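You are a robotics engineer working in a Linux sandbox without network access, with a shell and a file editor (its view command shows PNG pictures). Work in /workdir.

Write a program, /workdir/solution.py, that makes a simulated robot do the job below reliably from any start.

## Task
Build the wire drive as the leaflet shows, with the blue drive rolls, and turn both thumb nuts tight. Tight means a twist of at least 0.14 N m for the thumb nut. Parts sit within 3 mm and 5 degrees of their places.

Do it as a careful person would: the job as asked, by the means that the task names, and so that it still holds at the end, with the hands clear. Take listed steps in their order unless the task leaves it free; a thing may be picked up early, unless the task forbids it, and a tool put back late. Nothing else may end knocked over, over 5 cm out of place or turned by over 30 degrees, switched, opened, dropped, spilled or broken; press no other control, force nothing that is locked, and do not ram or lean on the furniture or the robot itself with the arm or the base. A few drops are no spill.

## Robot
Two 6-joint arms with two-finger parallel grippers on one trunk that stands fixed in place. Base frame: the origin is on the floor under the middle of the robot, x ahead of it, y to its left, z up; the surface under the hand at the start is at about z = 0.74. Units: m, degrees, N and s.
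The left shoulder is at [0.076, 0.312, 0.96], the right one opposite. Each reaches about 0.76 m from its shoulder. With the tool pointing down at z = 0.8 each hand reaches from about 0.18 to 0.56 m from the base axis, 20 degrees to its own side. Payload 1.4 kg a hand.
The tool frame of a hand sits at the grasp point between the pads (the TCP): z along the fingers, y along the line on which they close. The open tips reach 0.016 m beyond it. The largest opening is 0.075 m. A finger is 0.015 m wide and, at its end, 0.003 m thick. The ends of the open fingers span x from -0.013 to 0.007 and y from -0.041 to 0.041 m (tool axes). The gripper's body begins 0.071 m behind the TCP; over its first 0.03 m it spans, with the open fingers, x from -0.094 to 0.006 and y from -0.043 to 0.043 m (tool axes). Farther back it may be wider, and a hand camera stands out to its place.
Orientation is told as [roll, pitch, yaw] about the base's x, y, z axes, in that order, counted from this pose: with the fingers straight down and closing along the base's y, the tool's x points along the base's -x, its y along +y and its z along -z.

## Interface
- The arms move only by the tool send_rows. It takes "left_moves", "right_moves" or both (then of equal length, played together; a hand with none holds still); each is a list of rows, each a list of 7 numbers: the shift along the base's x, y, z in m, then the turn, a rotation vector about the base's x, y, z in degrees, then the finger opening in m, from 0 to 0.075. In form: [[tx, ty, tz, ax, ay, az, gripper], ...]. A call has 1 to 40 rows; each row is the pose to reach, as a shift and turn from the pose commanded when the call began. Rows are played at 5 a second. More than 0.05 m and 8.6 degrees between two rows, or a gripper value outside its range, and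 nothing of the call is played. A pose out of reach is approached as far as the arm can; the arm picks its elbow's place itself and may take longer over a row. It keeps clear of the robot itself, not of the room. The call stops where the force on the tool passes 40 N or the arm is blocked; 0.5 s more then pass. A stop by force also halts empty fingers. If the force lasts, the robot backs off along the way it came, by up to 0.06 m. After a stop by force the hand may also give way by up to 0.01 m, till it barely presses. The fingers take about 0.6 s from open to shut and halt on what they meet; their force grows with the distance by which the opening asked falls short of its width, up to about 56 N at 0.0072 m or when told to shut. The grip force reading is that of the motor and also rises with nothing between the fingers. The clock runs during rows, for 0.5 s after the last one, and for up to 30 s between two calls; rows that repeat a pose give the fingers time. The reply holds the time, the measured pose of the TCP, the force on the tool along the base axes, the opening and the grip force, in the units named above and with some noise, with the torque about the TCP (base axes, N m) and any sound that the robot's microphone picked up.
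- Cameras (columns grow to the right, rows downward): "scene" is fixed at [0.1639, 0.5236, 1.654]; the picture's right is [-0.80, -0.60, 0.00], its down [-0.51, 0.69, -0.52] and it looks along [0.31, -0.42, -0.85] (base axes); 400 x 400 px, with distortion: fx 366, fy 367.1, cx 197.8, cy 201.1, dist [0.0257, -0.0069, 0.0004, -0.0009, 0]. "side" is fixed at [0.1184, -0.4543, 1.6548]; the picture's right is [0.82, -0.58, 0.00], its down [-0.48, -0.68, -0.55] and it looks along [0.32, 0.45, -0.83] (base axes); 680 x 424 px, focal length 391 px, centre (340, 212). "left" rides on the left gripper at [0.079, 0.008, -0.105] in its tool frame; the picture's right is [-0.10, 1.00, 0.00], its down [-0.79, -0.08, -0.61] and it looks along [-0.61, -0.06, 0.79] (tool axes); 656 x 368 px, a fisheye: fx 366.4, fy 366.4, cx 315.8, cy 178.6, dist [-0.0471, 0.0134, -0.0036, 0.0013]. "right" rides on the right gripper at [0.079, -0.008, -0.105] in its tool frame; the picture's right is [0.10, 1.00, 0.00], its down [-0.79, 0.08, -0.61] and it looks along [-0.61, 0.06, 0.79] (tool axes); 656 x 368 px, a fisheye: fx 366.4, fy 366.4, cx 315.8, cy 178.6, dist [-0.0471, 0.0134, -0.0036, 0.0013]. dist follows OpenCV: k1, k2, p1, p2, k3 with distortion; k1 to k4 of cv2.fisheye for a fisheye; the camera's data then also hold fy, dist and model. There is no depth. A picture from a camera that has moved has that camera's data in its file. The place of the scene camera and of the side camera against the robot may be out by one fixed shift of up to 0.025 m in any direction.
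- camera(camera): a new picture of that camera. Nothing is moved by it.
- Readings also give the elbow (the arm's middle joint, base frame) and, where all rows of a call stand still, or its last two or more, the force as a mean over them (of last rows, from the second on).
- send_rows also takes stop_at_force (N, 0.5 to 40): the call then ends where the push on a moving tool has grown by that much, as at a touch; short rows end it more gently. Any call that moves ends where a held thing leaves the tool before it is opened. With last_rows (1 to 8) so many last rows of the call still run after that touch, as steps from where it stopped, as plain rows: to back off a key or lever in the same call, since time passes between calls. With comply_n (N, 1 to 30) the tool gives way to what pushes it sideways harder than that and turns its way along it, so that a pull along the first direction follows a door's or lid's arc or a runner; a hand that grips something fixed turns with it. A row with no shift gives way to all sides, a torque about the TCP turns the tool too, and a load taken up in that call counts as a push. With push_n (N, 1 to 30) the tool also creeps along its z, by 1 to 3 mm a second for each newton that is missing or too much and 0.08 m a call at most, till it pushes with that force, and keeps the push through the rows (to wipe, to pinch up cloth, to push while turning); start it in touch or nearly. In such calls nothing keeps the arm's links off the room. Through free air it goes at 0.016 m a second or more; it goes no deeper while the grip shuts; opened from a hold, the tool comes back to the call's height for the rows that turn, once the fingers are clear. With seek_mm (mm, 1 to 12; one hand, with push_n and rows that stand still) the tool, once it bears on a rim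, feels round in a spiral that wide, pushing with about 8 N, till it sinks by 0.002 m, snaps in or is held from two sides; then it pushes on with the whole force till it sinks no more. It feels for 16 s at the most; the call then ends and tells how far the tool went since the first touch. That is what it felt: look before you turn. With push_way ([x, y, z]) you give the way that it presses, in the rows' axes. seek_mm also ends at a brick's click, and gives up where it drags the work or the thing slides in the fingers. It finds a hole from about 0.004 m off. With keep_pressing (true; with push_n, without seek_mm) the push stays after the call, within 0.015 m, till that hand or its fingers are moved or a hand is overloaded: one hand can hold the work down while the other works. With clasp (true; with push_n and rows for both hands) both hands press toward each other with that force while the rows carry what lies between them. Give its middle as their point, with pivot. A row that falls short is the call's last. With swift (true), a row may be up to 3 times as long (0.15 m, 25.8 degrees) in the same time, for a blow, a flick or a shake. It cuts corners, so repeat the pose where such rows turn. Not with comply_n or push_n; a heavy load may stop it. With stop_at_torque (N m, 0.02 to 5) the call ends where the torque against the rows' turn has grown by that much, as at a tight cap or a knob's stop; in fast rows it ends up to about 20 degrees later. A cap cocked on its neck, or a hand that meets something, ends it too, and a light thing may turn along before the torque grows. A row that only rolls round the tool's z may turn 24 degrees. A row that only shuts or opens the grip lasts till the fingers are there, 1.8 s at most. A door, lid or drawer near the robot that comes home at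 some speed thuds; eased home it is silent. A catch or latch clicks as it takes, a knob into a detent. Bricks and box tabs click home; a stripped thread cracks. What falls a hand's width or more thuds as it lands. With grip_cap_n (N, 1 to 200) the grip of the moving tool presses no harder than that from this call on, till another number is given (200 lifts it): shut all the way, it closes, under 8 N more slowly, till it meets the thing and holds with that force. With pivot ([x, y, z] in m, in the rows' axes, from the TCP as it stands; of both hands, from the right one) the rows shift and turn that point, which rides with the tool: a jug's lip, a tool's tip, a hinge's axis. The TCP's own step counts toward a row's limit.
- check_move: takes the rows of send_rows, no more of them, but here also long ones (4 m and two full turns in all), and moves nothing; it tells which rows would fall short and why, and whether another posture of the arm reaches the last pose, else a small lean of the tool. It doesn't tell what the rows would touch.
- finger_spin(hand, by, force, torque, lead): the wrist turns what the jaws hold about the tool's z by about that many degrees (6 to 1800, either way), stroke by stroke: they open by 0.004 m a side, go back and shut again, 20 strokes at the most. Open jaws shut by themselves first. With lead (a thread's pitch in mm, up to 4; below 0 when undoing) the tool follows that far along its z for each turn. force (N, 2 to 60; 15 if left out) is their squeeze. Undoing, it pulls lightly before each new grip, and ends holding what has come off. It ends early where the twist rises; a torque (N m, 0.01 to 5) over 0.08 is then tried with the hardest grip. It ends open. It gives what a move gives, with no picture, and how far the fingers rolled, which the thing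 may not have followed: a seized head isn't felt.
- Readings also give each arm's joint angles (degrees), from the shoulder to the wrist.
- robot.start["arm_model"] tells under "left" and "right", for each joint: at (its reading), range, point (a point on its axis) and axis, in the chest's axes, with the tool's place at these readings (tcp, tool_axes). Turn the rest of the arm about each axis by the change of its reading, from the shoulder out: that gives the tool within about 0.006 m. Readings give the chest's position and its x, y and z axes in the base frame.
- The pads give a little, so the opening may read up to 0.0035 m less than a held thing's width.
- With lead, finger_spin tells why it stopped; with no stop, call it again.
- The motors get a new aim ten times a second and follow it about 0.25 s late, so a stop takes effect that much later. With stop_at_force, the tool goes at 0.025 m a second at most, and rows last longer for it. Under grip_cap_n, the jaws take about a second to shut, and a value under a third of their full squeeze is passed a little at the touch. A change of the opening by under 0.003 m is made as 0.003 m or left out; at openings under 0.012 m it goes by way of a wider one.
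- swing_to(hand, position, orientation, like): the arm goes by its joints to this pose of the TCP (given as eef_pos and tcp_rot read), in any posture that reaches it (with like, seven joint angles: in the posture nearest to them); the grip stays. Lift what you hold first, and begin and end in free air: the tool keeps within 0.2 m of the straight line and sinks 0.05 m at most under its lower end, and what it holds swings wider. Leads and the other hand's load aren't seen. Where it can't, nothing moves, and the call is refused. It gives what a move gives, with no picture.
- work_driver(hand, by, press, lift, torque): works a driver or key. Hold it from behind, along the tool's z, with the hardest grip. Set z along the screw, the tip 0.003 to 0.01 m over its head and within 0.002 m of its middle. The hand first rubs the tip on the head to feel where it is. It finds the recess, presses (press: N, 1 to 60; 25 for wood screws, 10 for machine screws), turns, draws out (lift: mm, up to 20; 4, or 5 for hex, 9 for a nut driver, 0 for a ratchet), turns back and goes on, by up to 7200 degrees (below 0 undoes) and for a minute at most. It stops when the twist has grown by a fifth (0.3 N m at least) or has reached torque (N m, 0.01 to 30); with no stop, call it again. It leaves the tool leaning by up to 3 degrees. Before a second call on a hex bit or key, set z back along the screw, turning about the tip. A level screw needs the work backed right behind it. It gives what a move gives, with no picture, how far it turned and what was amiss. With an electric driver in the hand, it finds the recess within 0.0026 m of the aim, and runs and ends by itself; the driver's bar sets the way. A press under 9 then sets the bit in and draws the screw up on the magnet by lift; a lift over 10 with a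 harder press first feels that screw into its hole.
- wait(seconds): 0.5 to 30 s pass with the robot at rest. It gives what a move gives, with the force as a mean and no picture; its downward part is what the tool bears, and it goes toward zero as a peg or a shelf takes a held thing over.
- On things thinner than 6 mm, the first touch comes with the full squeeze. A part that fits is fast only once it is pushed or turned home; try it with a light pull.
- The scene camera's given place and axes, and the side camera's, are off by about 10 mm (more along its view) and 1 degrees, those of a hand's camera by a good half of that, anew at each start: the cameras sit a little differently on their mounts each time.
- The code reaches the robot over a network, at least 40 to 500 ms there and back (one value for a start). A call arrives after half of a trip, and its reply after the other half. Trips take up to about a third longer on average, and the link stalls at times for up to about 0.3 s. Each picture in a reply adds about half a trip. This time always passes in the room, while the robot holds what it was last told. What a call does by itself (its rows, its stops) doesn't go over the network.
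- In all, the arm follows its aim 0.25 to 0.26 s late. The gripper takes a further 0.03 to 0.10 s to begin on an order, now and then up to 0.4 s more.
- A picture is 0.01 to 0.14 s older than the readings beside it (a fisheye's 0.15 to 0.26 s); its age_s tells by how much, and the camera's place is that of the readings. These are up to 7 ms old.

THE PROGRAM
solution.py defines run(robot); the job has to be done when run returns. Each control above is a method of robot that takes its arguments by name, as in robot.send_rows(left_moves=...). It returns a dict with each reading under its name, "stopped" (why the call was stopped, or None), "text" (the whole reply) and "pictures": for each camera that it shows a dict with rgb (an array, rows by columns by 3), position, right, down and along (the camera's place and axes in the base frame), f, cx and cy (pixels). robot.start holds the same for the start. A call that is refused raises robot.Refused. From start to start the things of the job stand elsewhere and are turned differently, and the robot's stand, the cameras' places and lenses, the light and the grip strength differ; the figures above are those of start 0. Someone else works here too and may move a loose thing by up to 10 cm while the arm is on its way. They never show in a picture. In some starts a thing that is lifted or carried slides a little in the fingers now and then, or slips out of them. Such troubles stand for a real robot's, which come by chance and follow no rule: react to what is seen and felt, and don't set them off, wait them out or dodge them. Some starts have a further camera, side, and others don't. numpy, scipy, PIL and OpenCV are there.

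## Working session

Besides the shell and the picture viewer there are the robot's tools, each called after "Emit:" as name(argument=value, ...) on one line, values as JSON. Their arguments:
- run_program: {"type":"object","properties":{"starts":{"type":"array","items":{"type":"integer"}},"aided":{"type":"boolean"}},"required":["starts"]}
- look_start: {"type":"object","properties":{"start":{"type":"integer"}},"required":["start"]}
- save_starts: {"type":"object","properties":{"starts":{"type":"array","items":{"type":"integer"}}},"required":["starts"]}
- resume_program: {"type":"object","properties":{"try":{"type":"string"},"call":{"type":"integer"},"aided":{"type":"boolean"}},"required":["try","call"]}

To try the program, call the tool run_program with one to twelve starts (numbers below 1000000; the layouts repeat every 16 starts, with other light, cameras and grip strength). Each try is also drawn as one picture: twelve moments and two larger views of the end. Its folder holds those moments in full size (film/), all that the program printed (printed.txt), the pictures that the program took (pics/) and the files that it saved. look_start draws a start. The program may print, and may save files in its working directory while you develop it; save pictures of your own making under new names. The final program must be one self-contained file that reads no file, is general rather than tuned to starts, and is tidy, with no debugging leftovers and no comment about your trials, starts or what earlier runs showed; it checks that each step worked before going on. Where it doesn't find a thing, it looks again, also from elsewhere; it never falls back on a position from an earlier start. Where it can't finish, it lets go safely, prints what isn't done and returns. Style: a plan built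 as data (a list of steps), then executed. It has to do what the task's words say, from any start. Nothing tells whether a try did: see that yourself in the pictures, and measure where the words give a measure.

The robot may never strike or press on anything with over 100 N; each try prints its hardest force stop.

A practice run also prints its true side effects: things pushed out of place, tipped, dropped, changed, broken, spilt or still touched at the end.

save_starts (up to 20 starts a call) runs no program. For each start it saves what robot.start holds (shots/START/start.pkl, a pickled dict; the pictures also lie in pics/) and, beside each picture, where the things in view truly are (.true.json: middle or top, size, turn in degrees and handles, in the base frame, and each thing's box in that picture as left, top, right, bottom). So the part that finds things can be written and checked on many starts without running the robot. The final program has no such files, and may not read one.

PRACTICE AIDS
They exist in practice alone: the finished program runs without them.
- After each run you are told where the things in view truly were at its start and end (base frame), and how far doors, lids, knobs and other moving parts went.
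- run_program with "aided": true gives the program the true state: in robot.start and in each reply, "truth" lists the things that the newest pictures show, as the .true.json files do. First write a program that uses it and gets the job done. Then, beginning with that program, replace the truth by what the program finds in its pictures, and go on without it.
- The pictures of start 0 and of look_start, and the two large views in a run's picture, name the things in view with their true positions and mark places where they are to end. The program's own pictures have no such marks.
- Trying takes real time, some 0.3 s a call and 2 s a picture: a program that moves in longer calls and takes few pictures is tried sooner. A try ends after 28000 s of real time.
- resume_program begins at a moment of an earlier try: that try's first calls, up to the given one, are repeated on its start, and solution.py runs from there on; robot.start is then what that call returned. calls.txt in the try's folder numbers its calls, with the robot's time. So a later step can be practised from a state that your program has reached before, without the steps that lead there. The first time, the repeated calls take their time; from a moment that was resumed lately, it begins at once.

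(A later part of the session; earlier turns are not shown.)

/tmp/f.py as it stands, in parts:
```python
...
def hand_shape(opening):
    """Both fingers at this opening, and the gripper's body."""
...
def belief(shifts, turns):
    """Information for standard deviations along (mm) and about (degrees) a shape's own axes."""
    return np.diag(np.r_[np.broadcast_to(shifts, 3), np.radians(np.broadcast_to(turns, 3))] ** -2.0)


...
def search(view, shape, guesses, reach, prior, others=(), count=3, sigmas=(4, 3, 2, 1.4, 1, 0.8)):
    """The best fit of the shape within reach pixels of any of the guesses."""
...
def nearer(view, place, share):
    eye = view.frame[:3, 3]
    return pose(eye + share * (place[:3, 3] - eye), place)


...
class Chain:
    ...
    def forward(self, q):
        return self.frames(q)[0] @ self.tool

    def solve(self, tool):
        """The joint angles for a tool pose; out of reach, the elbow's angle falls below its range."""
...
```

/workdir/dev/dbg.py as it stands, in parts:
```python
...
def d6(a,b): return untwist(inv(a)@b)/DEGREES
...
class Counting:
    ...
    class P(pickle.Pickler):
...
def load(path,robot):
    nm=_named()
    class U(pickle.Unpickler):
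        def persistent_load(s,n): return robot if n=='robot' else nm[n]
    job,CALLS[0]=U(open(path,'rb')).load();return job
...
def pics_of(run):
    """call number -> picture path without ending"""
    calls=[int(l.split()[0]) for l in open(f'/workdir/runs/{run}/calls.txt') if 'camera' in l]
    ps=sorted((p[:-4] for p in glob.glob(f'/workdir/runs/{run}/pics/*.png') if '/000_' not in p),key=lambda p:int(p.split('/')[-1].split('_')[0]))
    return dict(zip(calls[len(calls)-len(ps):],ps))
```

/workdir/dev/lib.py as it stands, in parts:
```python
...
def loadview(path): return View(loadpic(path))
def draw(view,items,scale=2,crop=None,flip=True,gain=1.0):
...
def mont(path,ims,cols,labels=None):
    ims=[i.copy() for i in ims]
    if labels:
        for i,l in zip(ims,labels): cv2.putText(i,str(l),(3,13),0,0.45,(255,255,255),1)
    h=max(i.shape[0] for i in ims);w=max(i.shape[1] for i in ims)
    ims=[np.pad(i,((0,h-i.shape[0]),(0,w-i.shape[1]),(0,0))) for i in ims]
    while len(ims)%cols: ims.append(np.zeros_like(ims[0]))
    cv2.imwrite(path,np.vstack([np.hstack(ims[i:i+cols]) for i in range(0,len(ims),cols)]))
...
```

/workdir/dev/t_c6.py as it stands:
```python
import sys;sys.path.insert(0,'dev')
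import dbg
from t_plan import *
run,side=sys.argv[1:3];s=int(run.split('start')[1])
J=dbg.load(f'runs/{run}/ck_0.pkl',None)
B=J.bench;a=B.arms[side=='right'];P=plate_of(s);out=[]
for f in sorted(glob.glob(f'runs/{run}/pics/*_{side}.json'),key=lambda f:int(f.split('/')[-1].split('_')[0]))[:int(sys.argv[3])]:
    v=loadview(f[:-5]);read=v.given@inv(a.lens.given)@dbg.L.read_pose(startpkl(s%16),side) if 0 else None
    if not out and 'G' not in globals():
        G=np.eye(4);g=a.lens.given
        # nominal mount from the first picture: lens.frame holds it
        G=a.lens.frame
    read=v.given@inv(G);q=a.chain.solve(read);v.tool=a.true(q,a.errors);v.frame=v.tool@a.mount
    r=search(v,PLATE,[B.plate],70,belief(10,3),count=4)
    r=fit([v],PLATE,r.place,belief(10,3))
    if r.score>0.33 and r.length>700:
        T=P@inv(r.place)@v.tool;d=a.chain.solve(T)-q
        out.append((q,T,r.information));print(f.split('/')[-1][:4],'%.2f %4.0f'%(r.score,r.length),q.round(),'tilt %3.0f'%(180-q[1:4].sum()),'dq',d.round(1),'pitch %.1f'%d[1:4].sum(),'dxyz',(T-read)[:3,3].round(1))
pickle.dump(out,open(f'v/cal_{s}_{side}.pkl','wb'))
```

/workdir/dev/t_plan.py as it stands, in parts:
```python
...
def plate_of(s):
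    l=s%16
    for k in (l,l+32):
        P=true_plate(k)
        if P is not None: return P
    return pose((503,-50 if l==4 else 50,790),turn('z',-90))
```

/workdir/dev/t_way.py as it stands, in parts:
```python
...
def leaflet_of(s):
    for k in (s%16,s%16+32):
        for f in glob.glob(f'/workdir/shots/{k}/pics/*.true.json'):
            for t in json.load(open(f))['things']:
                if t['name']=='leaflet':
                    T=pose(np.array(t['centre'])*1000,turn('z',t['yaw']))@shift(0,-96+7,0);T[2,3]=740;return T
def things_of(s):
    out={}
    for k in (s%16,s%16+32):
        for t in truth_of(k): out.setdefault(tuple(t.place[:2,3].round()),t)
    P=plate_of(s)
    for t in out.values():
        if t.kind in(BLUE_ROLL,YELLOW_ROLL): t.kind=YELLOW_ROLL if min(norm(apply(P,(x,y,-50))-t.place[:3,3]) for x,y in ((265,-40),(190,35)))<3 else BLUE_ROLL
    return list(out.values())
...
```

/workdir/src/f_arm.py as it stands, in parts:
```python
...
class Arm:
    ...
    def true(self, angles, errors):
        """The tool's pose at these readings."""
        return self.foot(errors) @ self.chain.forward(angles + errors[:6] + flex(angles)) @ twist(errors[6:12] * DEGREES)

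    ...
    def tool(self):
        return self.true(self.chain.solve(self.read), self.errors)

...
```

View /workdir/v/a.png

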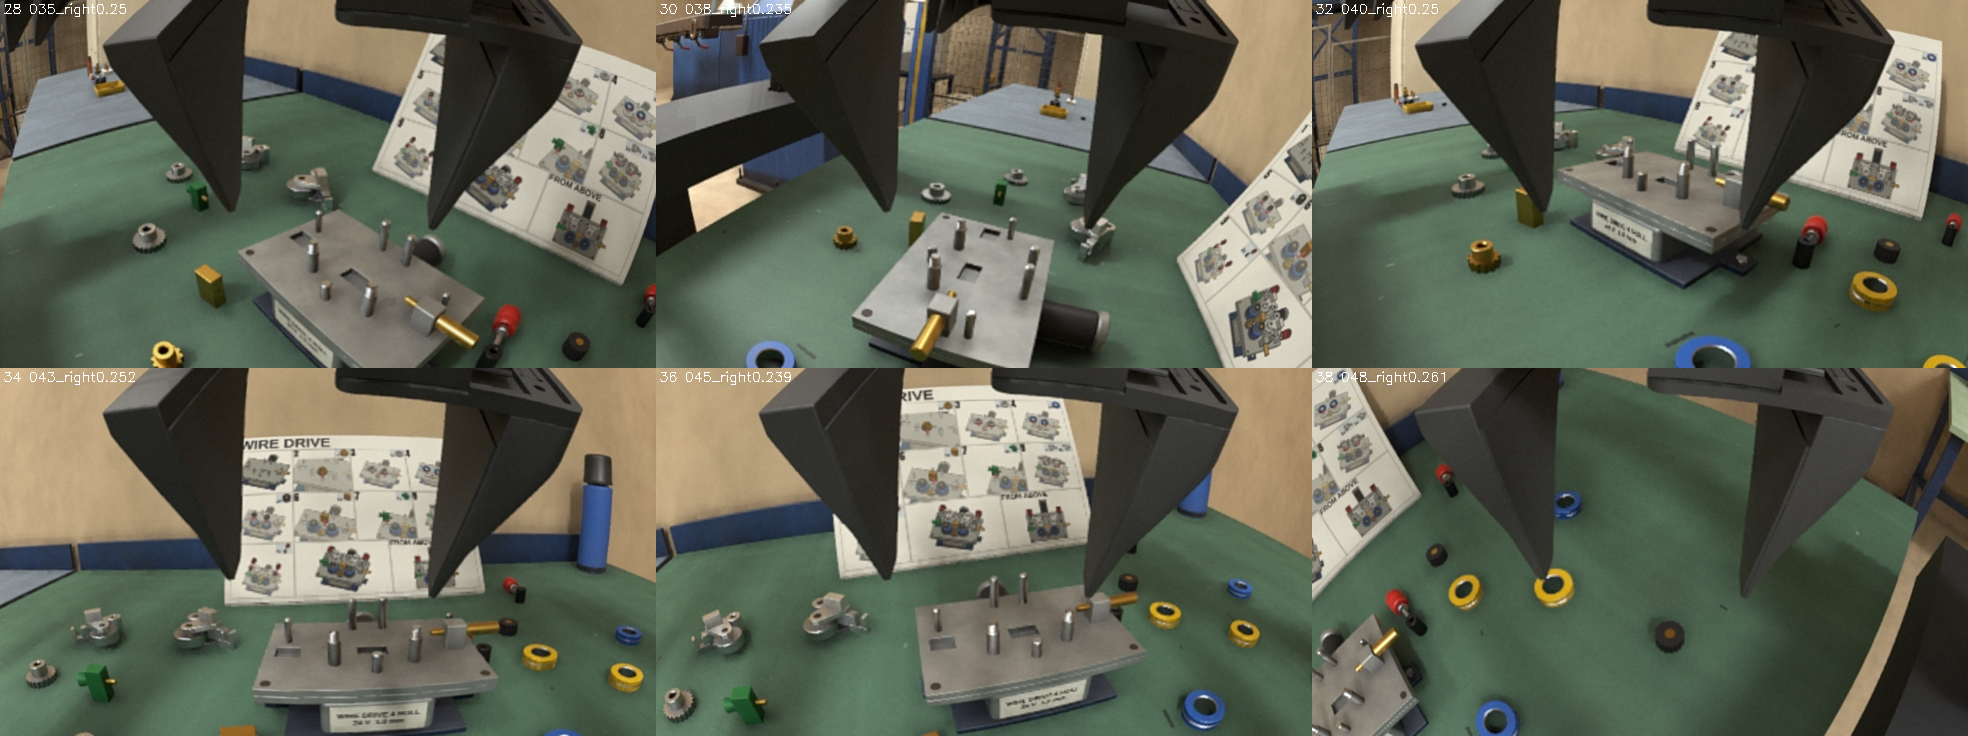

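```bash
cd /workdir && cat > dev/t_c9.py <<'EOF'
from dbg import *
run='039_start109';J=load(f'runs/{run}/ck_0.pkl',None);B=J.bench;a=B.arms[1];P=plate_of(13);PIC=pics_of(run);ims=[]
print('mount vs nominal',d6(a.lens.frame,a.mount),'left',d6(B.arms[0].lens.frame,B.arms[0].mount))
for n in (28,30,32,34,36):
    v=loadview(PIC[n]);read=v.given@inv(a.lens.frame);q=a.chain.solve(read);print(n,'chain check',d6(read,a.chain.forward(q)))
    v.tool=a.true(q,USUAL_ERRORS);v.frame=v.tool@a.mount;v.covers=[(hand_shape(75),v.tool)]
    r=search(v,PLATE,[P,nearer(v,P,0.9),nearer(v,P,1.1)],70,belief(15,5),count=8);r=fit([v],PLATE,r.place,belief(10,3))
    M=P@inv(r.place);v.frame=M@v.frame;v.covers=[(hand_shape(75),M@v.tool)];print('  ',r.score,d6(read,M@v.tool))
    ims.append(draw(v,[(PLATE,P),(hand_shape(75),M@v.tool),(LEAFLET,leaflet_of(13))]+[(t.kind.shape,t.place) for t in things_of(13)],2)) if n in(28,30,32,34) else 0
mont('v/a.png',[cv2.resize(i,None,fx=.75,fy=.75) for i in ims],2)
EOF
python3 dev/t_c9.py
```

```text
mount vs nominal [-0.99 -4.6   5.37  0.09 -0.28 -0.08] left [-8.25 -2.4  -8.94 -0.28  0.7   0.03]
28 chain check [-0.02 -0.01 -0.04  0.   -0.   -0.  ]
   0.5740278723596619 [-4.63  8.46 -4.26  0.09 -3.93 -4.31]Traceback (most recent call last):
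    m, n = a.shape[-2:]
    ^^^^
ValueError: not enough values to unpack (expected 2, got 0)

During handling of the above exception, another exception occurred:

Traceback (most recent call last):
  File "/workdir/dev/t_c9.py", line 9, in <module>
    ims.append(draw(v,[(PLATE,P),(hand_shape(75),M@v.tool),(LEAFLET,leaflet_of(13))]+[(t.kind.shape,t.place) for t in things_of(13)],2)) if n in(28,30,32,34) else 0
               ~~~~^^^^^^^^^^^^^^^^^^^^^^^^^^^^^^^^^^^^^^^^^^^^^^^^^^^^^^^^^^^^^^^^^^^^^^^^^^^^^^^^^^^^^^^^^^^^^^^^^^^^^^^^^^^^^^^^^^^^
  File "/workdir/dev/lib.py", line 12, in draw
    _,px,_,_=outline(view,s,T,[x for j,x in enumerate(items) if j!=i]);allp.append(px)
             ~~~~~~~^^^^^^^^^^^^^^^^^^^^^^^^^^^^^^^^^^^^^^^^^^^^^^^^^^
  File "/workdir/src/d_view.py", line 117, in outline
    change = inv(where) @ place
             ~~~^^^^^^^
numpy.linalg.LinAlgError: 0-dimensional array given. Array must be at least two-dimensional
```

View /workdir/v/a.png

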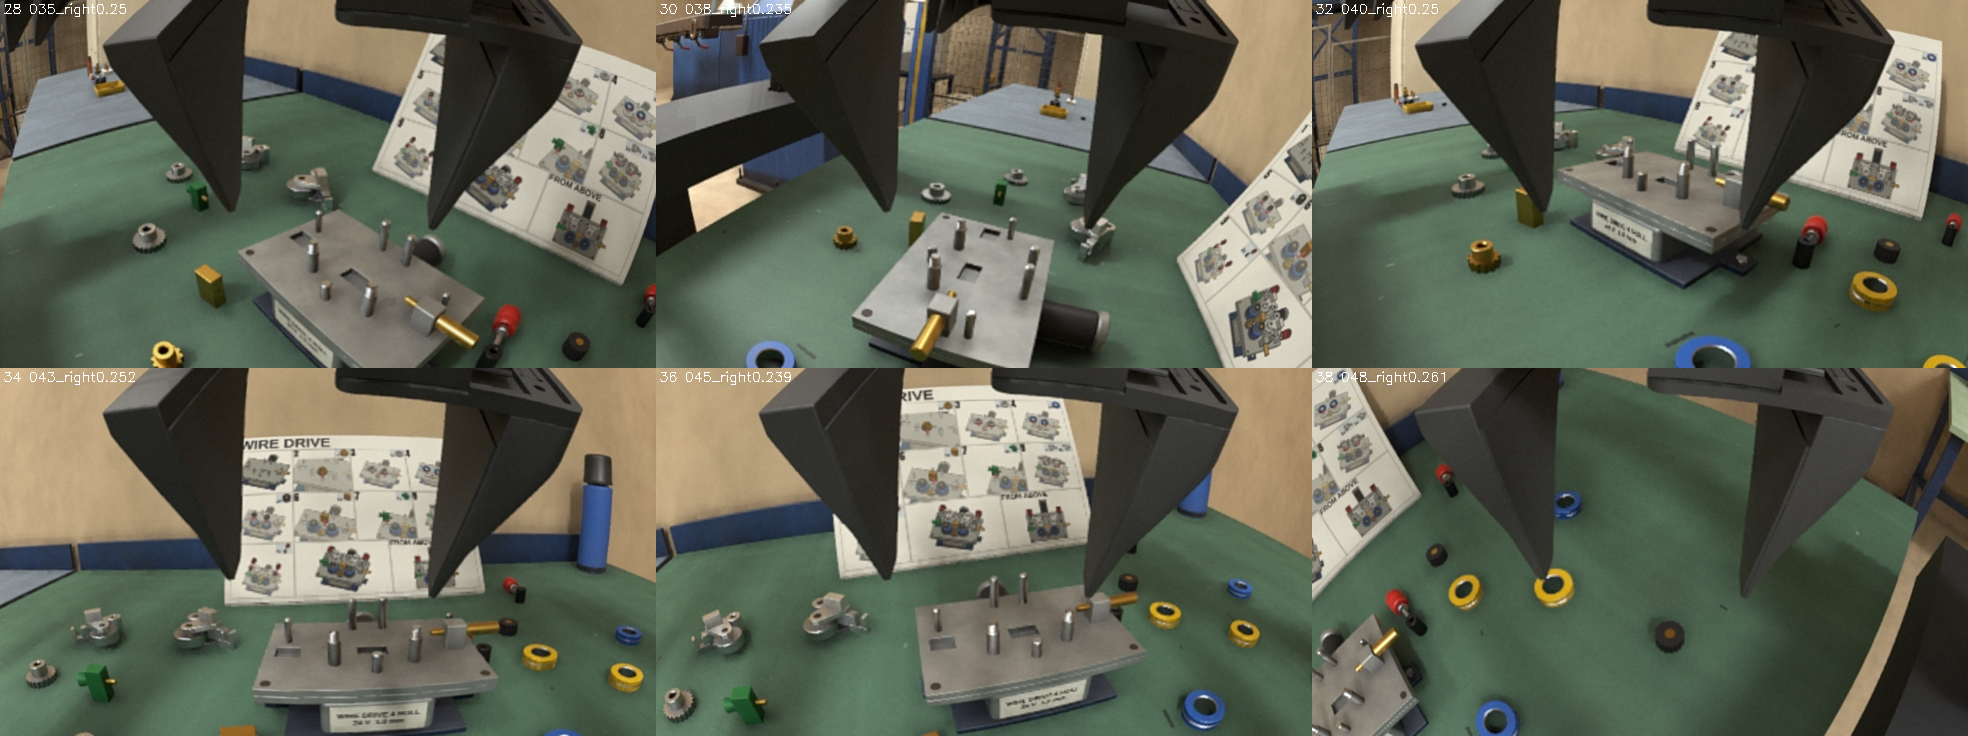

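```bash
cd /workdir && sed -i 's/,(LEAFLET,leaflet_of(13))//' dev/t_c9.py && python3 dev/t_c9.py; grep -n -A12 "def plate_of" dev/*.py | head -20
```

```text
mount vs nominal [-0.99 -4.6   5.37  0.09 -0.28 -0.08] left [-8.25 -2.4  -8.94 -0.28  0.7   0.03]
28 chain check [-0.02 -0.01 -0.04  0.   -0.   -0.  ]
   0.5740278723596619 [-4.63  8.46 -4.26  0.09 -3.93 -4.31]
30 chain check [-0.03 -0.03 -0.06  0.   -0.    0.  ]
   0.131893637209837 [-23.5  -10.13 -19.27  11.15  -3.42   1.48]
32 chain check [-0.01 -0.01 -0.04  0.   -0.   -0.  ]
   0.5754451163931079 [25.39  6.64 -3.44  0.16  0.14 -4.43]
34 chain check [-0.03 -0.   -0.01  0.   -0.   -0.  ]
   0.5945775762430735 [  8.46   9.06 -12.17  -2.89  -1.24  -2.17]
36 chain check [-0.04  0.03 -0.02  0.   -0.   -0.  ]
   0.591927785170843 [ 13.22   9.24 -13.33  -4.29  -0.95  -2.33]
dev/t_plan.py:45:def plate_of(s):
dev/t_plan.py-46-    l=s%16
dev/t_plan.py-47-    for k in (l,l+32):
dev/t_plan.py-48-        P=true_plate(k)
dev/t_plan.py-49-        if P is not None: return P
dev/t_plan.py-50-    return pose((503,-50 if l==4 else 50,790),turn('z',-90))
```

View /workdir/v/a.png

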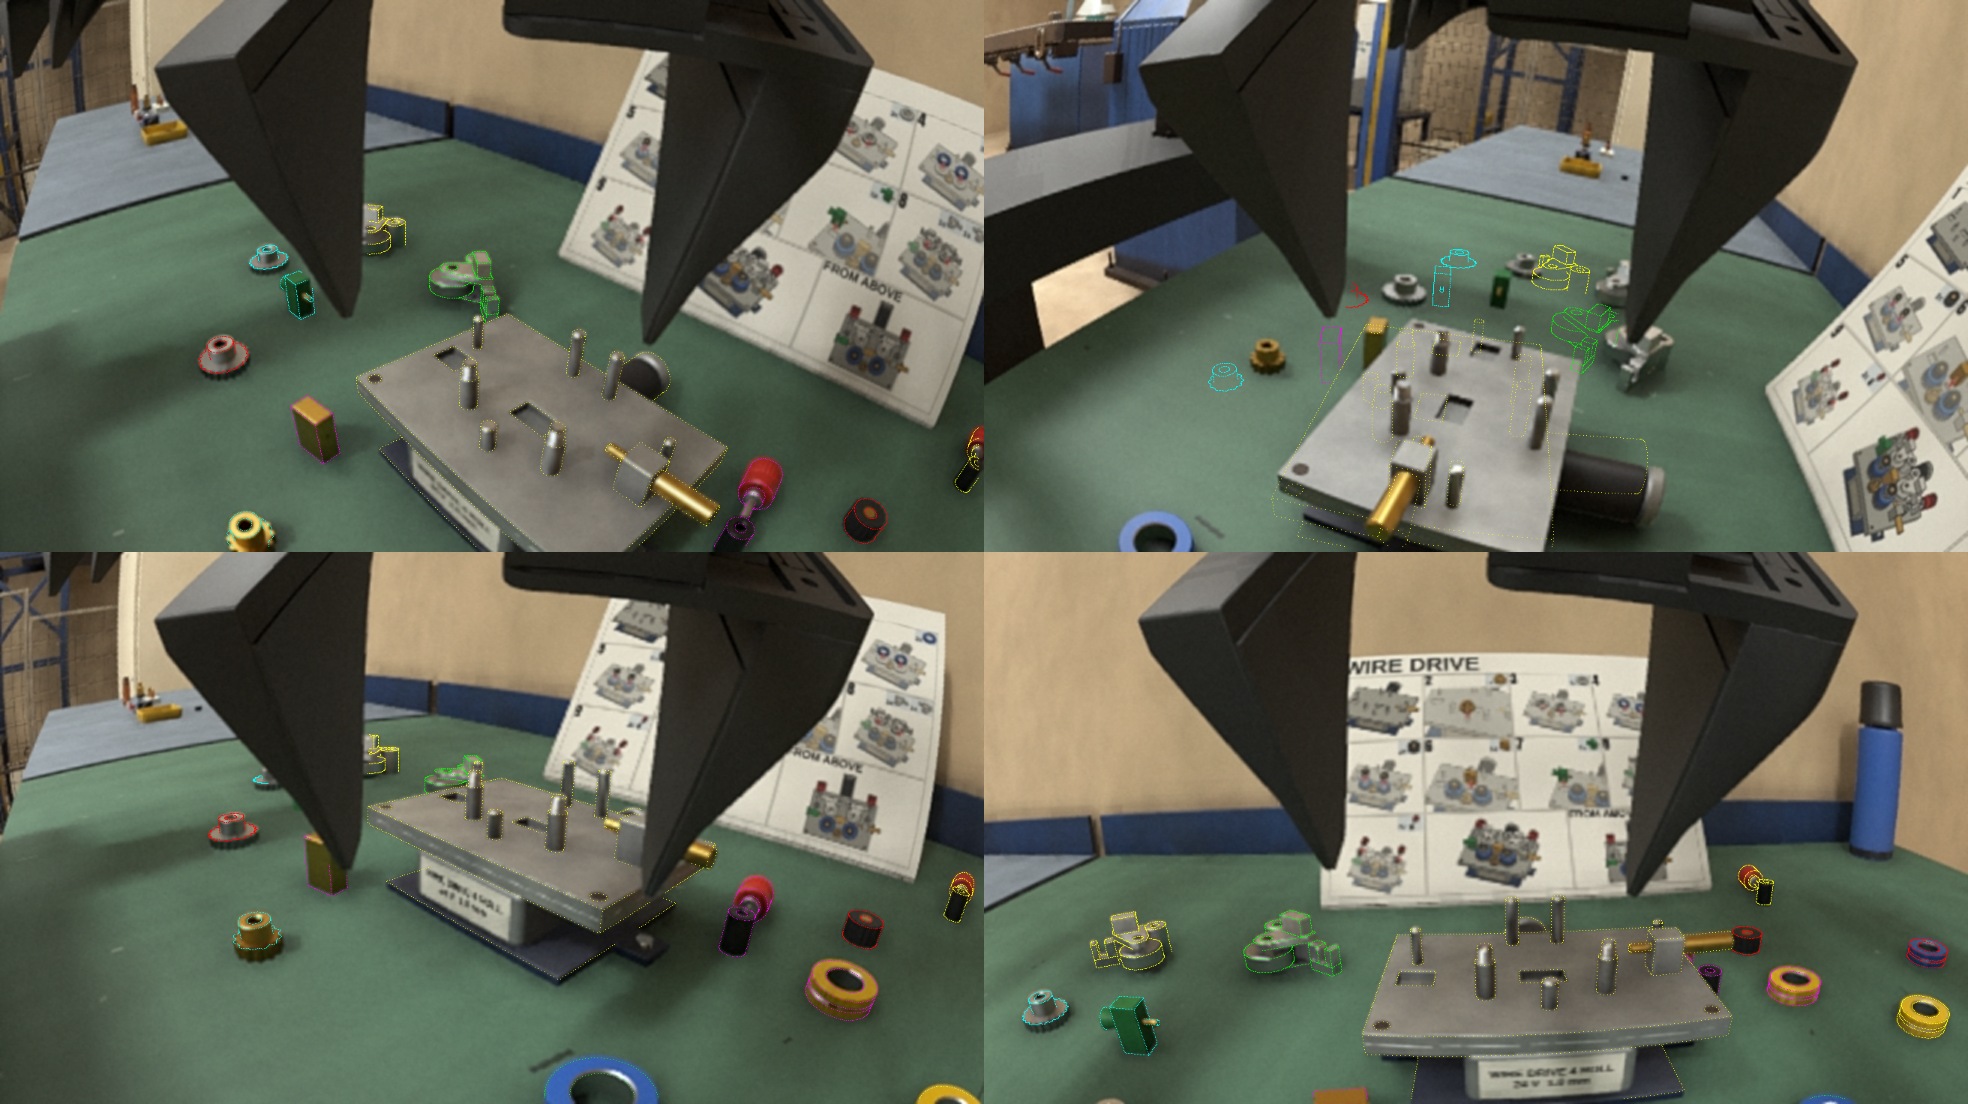

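```bash
cd /workdir && python3 dev/t_c6.py 033_start61 right 400 | awk '{k=$4 $5 $6 $7 $8; if(!(k in s)){s[k]=1;print}}' | cut -c1-170 | head -60
```

```text
000_ 0.51  988 [-31.   5.  98.  77.  91. -30.] tilt   0 dq [-0.4 -4.2  3.6 -4.7 -0.4 -4.5] pitch -5.2 dxyz [ 1.9 -5.6  0.9]
029_ 0.55 1954 [38. 32. 76. 52. 90.  0.] tilt  20 dq [ 1.8 -3.4  4.5 -5.   0.8 -2.6] pitch -3.9 dxyz [-4.6  9.3  6.3]
031_ 0.61 1900 [ 20.  63.  28.  86.  61. -72.] tilt   3 dq [  1.2 -12.6  19.5 -15.5   0.4  -2.9] pitch -8.7 dxyz [ 6.5 12.3 21.4]
034_ 0.51 2080 [ 37.  17. 117.  14.  90.   5.] tilt  32 dq [ 2.2 -3.3  5.1 -3.4  1.3 -2.5] pitch -1.6 dxyz [-16.   -0.2  -0.3]
036_ 0.55 1895 [ 58.  35.  83.  44. 126.  64.] tilt  19 dq [ 2.4 -1.6  1.9 -2.2  0.6 -1.4] pitch -2.0 dxyz [-13.8  11.3   5.8]
039_ 0.54 2076 [ 55.  56.  38.  78. 120.  77.] tilt   7 dq [ 2.4 -3.8  7.  -5.7  0.3 -1.6] pitch -2.5 dxyz [-14.8  13.3   1.4]
101_ 0.50 1602 [ 31.   5. 109.  71.  91. -69.] tilt  -5 dq [ 3.1 -3.5  2.5 -3.4  0.1 -0.8] pitch -4.3 dxyz [-2.4 14.1  2.9]
108_ 0.58  823 [-12.  14. 106.  72.  92.   4.] tilt -11 dq [-0.2 -3.9  3.  -4.3  0.4 -4.1] pitch -5.1 dxyz [ 2.7 -5.9  0.5]
206_ 0.41 2076 [ 34.  56.  51.  58.  75. -34.] tilt  15 dq [ 1.5 -5.2  9.1 -7.8  0.8 -2.6] pitch -3.9 dxyz [-4.3  8.6  4.6]
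208_ 0.41 2325 [ 34.  57.  52.  57.  75. -34.] tilt  15 dq [ 1.6 -5.3  9.5 -8.3  0.9 -2.7] pitch -4.1 dxyz [-4.9  9.6  3.9]
212_ 0.39 2505 [ 34.  58.  54.  54.  75. -34.] tilt  15 dq [ 1.6 -4.9  8.7 -7.8  0.8 -2.7] pitch -4.1 dxyz [-4.2  9.9  4.7]
214_ 0.41 2389 [ 34.  58.  50.  58.  75. -34.] tilt  14 dq [ 1.7 -5.5  9.8 -8.3  0.9 -2.7] pitch -4.0 dxyz [-5.4  9.6  3.8]
217_ 0.40 2520 [ 34.  58.  53.  54.  75. -33.] tilt  15 dq [ 1.6 -4.9  8.6 -7.7  0.8 -2.7] pitch -3.9 dxyz [-4.5  9.9  4.3]
219_ 0.41 2393 [ 34.  58.  51.  58.  75. -34.] tilt  13 dq [ 1.6 -5.3  9.4 -8.2  0.9 -2.6] pitch -4.0 dxyz [-4.3  9.1  3.9]
223_ 0.39 2529 [ 34.  58.  52.  55.  75. -34.] tilt  14 dq [ 1.6 -5.3  9.4 -8.3  0.8 -2.7] pitch -4.1 dxyz [-4.3  9.6  4.2]
225_ 0.42 2397 [ 34.  58.  49.  59.  75. -34.] tilt  14 dq [ 1.5 -5.4  9.6 -8.1  0.8 -2.7] pitch -3.9 dxyz [-4.4  8.9  3.9]
229_ 0.40 2545 [ 34.  59.  51.  56.  76. -34.] tilt  14 dq [ 1.5 -5.4  9.7 -8.4  0.8 -2.7] pitch -4.2 dxyz [-4.3  9.3  4.3]
231_ 0.40 2405 [ 34.  59.  49.  59.  76. -34.] tilt  14 dq [ 1.6 -5.6 10.1 -8.6  0.8 -2.7] pitch -4.0 dxyz [-4.8  9.5  3.3]
236_ 0.40 2425 [ 34.  59.  48.  60.  76. -34.] tilt  13 dq [ 1.6 -5.5  9.9 -8.3  0.8 -2.6] pitch -4.0 dxyz [-5.   9.9  3.3]
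240_ 0.39 2525 [ 35.  58.  52.  56.  76. -34.] tilt  14 dq [ 1.5 -5.2  9.3 -8.2  0.8 -2.7] pitch -4.1 dxyz [-4.   9.1  4.2]
242_ 0.42 2396 [ 35.  60.  46.  61.  76. -33.] tilt  12 dq [ 1.6 -5.9 10.7 -8.8  0.7 -2.6] pitch -4.0 dxyz [-5.4  9.4  3.1]
245_ 0.39 2592 [ 34.  60.  48.  58.  76. -34.] tilt  13 dq [ 1.5 -5.6 10.2 -8.7  0.8 -2.6] pitch -4.1 dxyz [-4.2  9.3  3.6]
247_ 0.39 2691 [44. 43. 90. 29. 89.  3.] tilt  18 dq [ 1.8 -2.7  4.3 -5.4  0.7 -2.6] pitch -3.8 dxyz [-5.   9.3  4.8]
288_ 0.61 1359 [ 38.  56.  52.  46.  74. -23.] tilt  26 dq [ 1.5 -5.2  9.3 -8.   1.  -2.8] pitch -4.0 dxyz [-6.2  7.8  6.4]
291_ 0.42 1842 [ 38.  56.  55.  44.  74. -23.] tilt  25 dq [ 1.5 -4.8  8.6 -7.6  0.7 -3.1] pitch -3.8 dxyz [-6.5  8.4  6.3]
295_ 0.41 2631 [ 43.  56.  57.  39. 103.  24.] tilt  28 dq [ 1.6 -4.2  7.5 -6.5  0.8 -2.9] pitch -3.2 dxyz [-9.3  7.3  6.2]
378_ 0.43 2520 [ 35.  51.  60.  50.  83. -14.] tilt  20 dq [ 1.5 -4.6  7.7 -7.   0.8 -2.7] pitch -3.9 dxyz [-4.6  7.8  5.6]
380_ 0.44 2664 [ 35.  52.  61.  47.  82. -14.] tilt  20 dq [ 1.6 -4.3  7.3 -6.8  0.9 -2.8] pitch -3.9 dxyz [-4.7  8.8  5.7]
384_ 0.39 2846 [ 38.  55.  57.  50. 104.  35.] tilt  18 dq [ 1.6 -4.4  7.7 -6.8  0.4 -2.9] pitch -3.4 dxyz [-8.7  8.4  4.7]
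386_ 0.42 2752 [ 35.  52.  62.  45.  83. -14.] tilt  21 dq [ 1.5 -4.4  7.5 -7.1  0.9 -2.8] pitch -3.9 dxyz [-4.4  7.9  5.6]
391_ 0.40 2840 [ 38.  54.  58.  49. 104.  35.] tilt  19 dq [ 1.7 -4.3  7.4 -6.6  0.5 -3. ] pitch -3.4 dxyz [-8.4  8.8  4.8]
393_ 0.43 2795 [ 35.  52.  62.  46.  82. -14.] tilt  20 dq [ 1.5 -4.4  7.4 -6.9  0.8 -2.8] pitch -3.9 dxyz [-4.5  7.9  5.6]
399_ 0.44 2734 [ 35.  53.  61.  47.  83. -14.] tilt  20 dq [ 1.6 -4.4  7.5 -7.   1.  -2.7] pitch -3.9 dxyz [-4.7  8.6  5.3]
406_ 0.42 2754 [ 35.  53.  61.  46.  83. -14.] tilt  21 dq [ 1.5 -4.5  7.7 -7.2  0.9 -2.8] pitch -3.9 dxyz [-4.5  7.8  5.5]
410_ 0.39 2832 [ 38.  54.  59.  48. 104.  35.] tilt  19 dq [ 1.7 -4.3  7.5 -6.7  0.4 -3. ] pitch -3.5 dxyz [-8.6  8.7  4.8]
419_ 0.41 2741 [ 35.  52.  61.  46.  83. -14.] tilt  21 dq [ 1.6 -4.3  7.5 -7.   1.  -2.8] pitch -3.9 dxyz [-4.7  8.6  5.4]
425_ 0.41 2587 [ 44.  40.  95.  24.  84. -10.] tilt  21 dq [ 2.1 -2.8  4.2 -5.3  0.9 -2.5] pitch -3.9 dxyz [-6.4 11.   6.7]
651_ 0.43 2519 [ 20.  50.  81.  17.  70. -23.] tilt  32 dq [ 1.1 -4.3  6.7 -6.2  1.3 -3.9] pitch -3.9 dxyz [-3.3  2.7 11.5]
658_ 0.35 2116 [ 38.  25. 126.  -5. 109.  26.] tilt  34 dq [ 2.1 -3.4  3.3 -3.1  1.1 -2.5] pitch -3.1 dxyz [-8.   6.2 12.7]
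775_ 0.49  819 [ 14.   6. 108.  70.  92.  72.] tilt  -5 dq [-0.1 -0.4 -2.6  1.  -0.5 -5.3] pitch -2.0 dxyz [ 5.1  0.6 12.7]
820_ 0.49  794 [ 13.   6. 109.  70.  92.  72.] tilt  -5 dq [ 1.1 -1.9 -0.4 -0.7  0.3 -3.4] pitch -2.9 dxyz [1.1 4.  9.2]
867_ 0.48  815 [ 13.   6. 108.  70.  92.  72.] tilt  -5 dq [ 0.8 -0.8 -2.1  0.7  0.1 -4.1] pitch -2.2 dxyz [ 3.6  3.2 12. ]
1042 0.33 1615 [ 30.   5. 109.  70.  90. -69.] tilt  -5 dq [ 4.5 -3.2  3.1 -4.6  0.9  1.2] pitch -4.7 dxyz [-3.3 19.2 -0.2]
```

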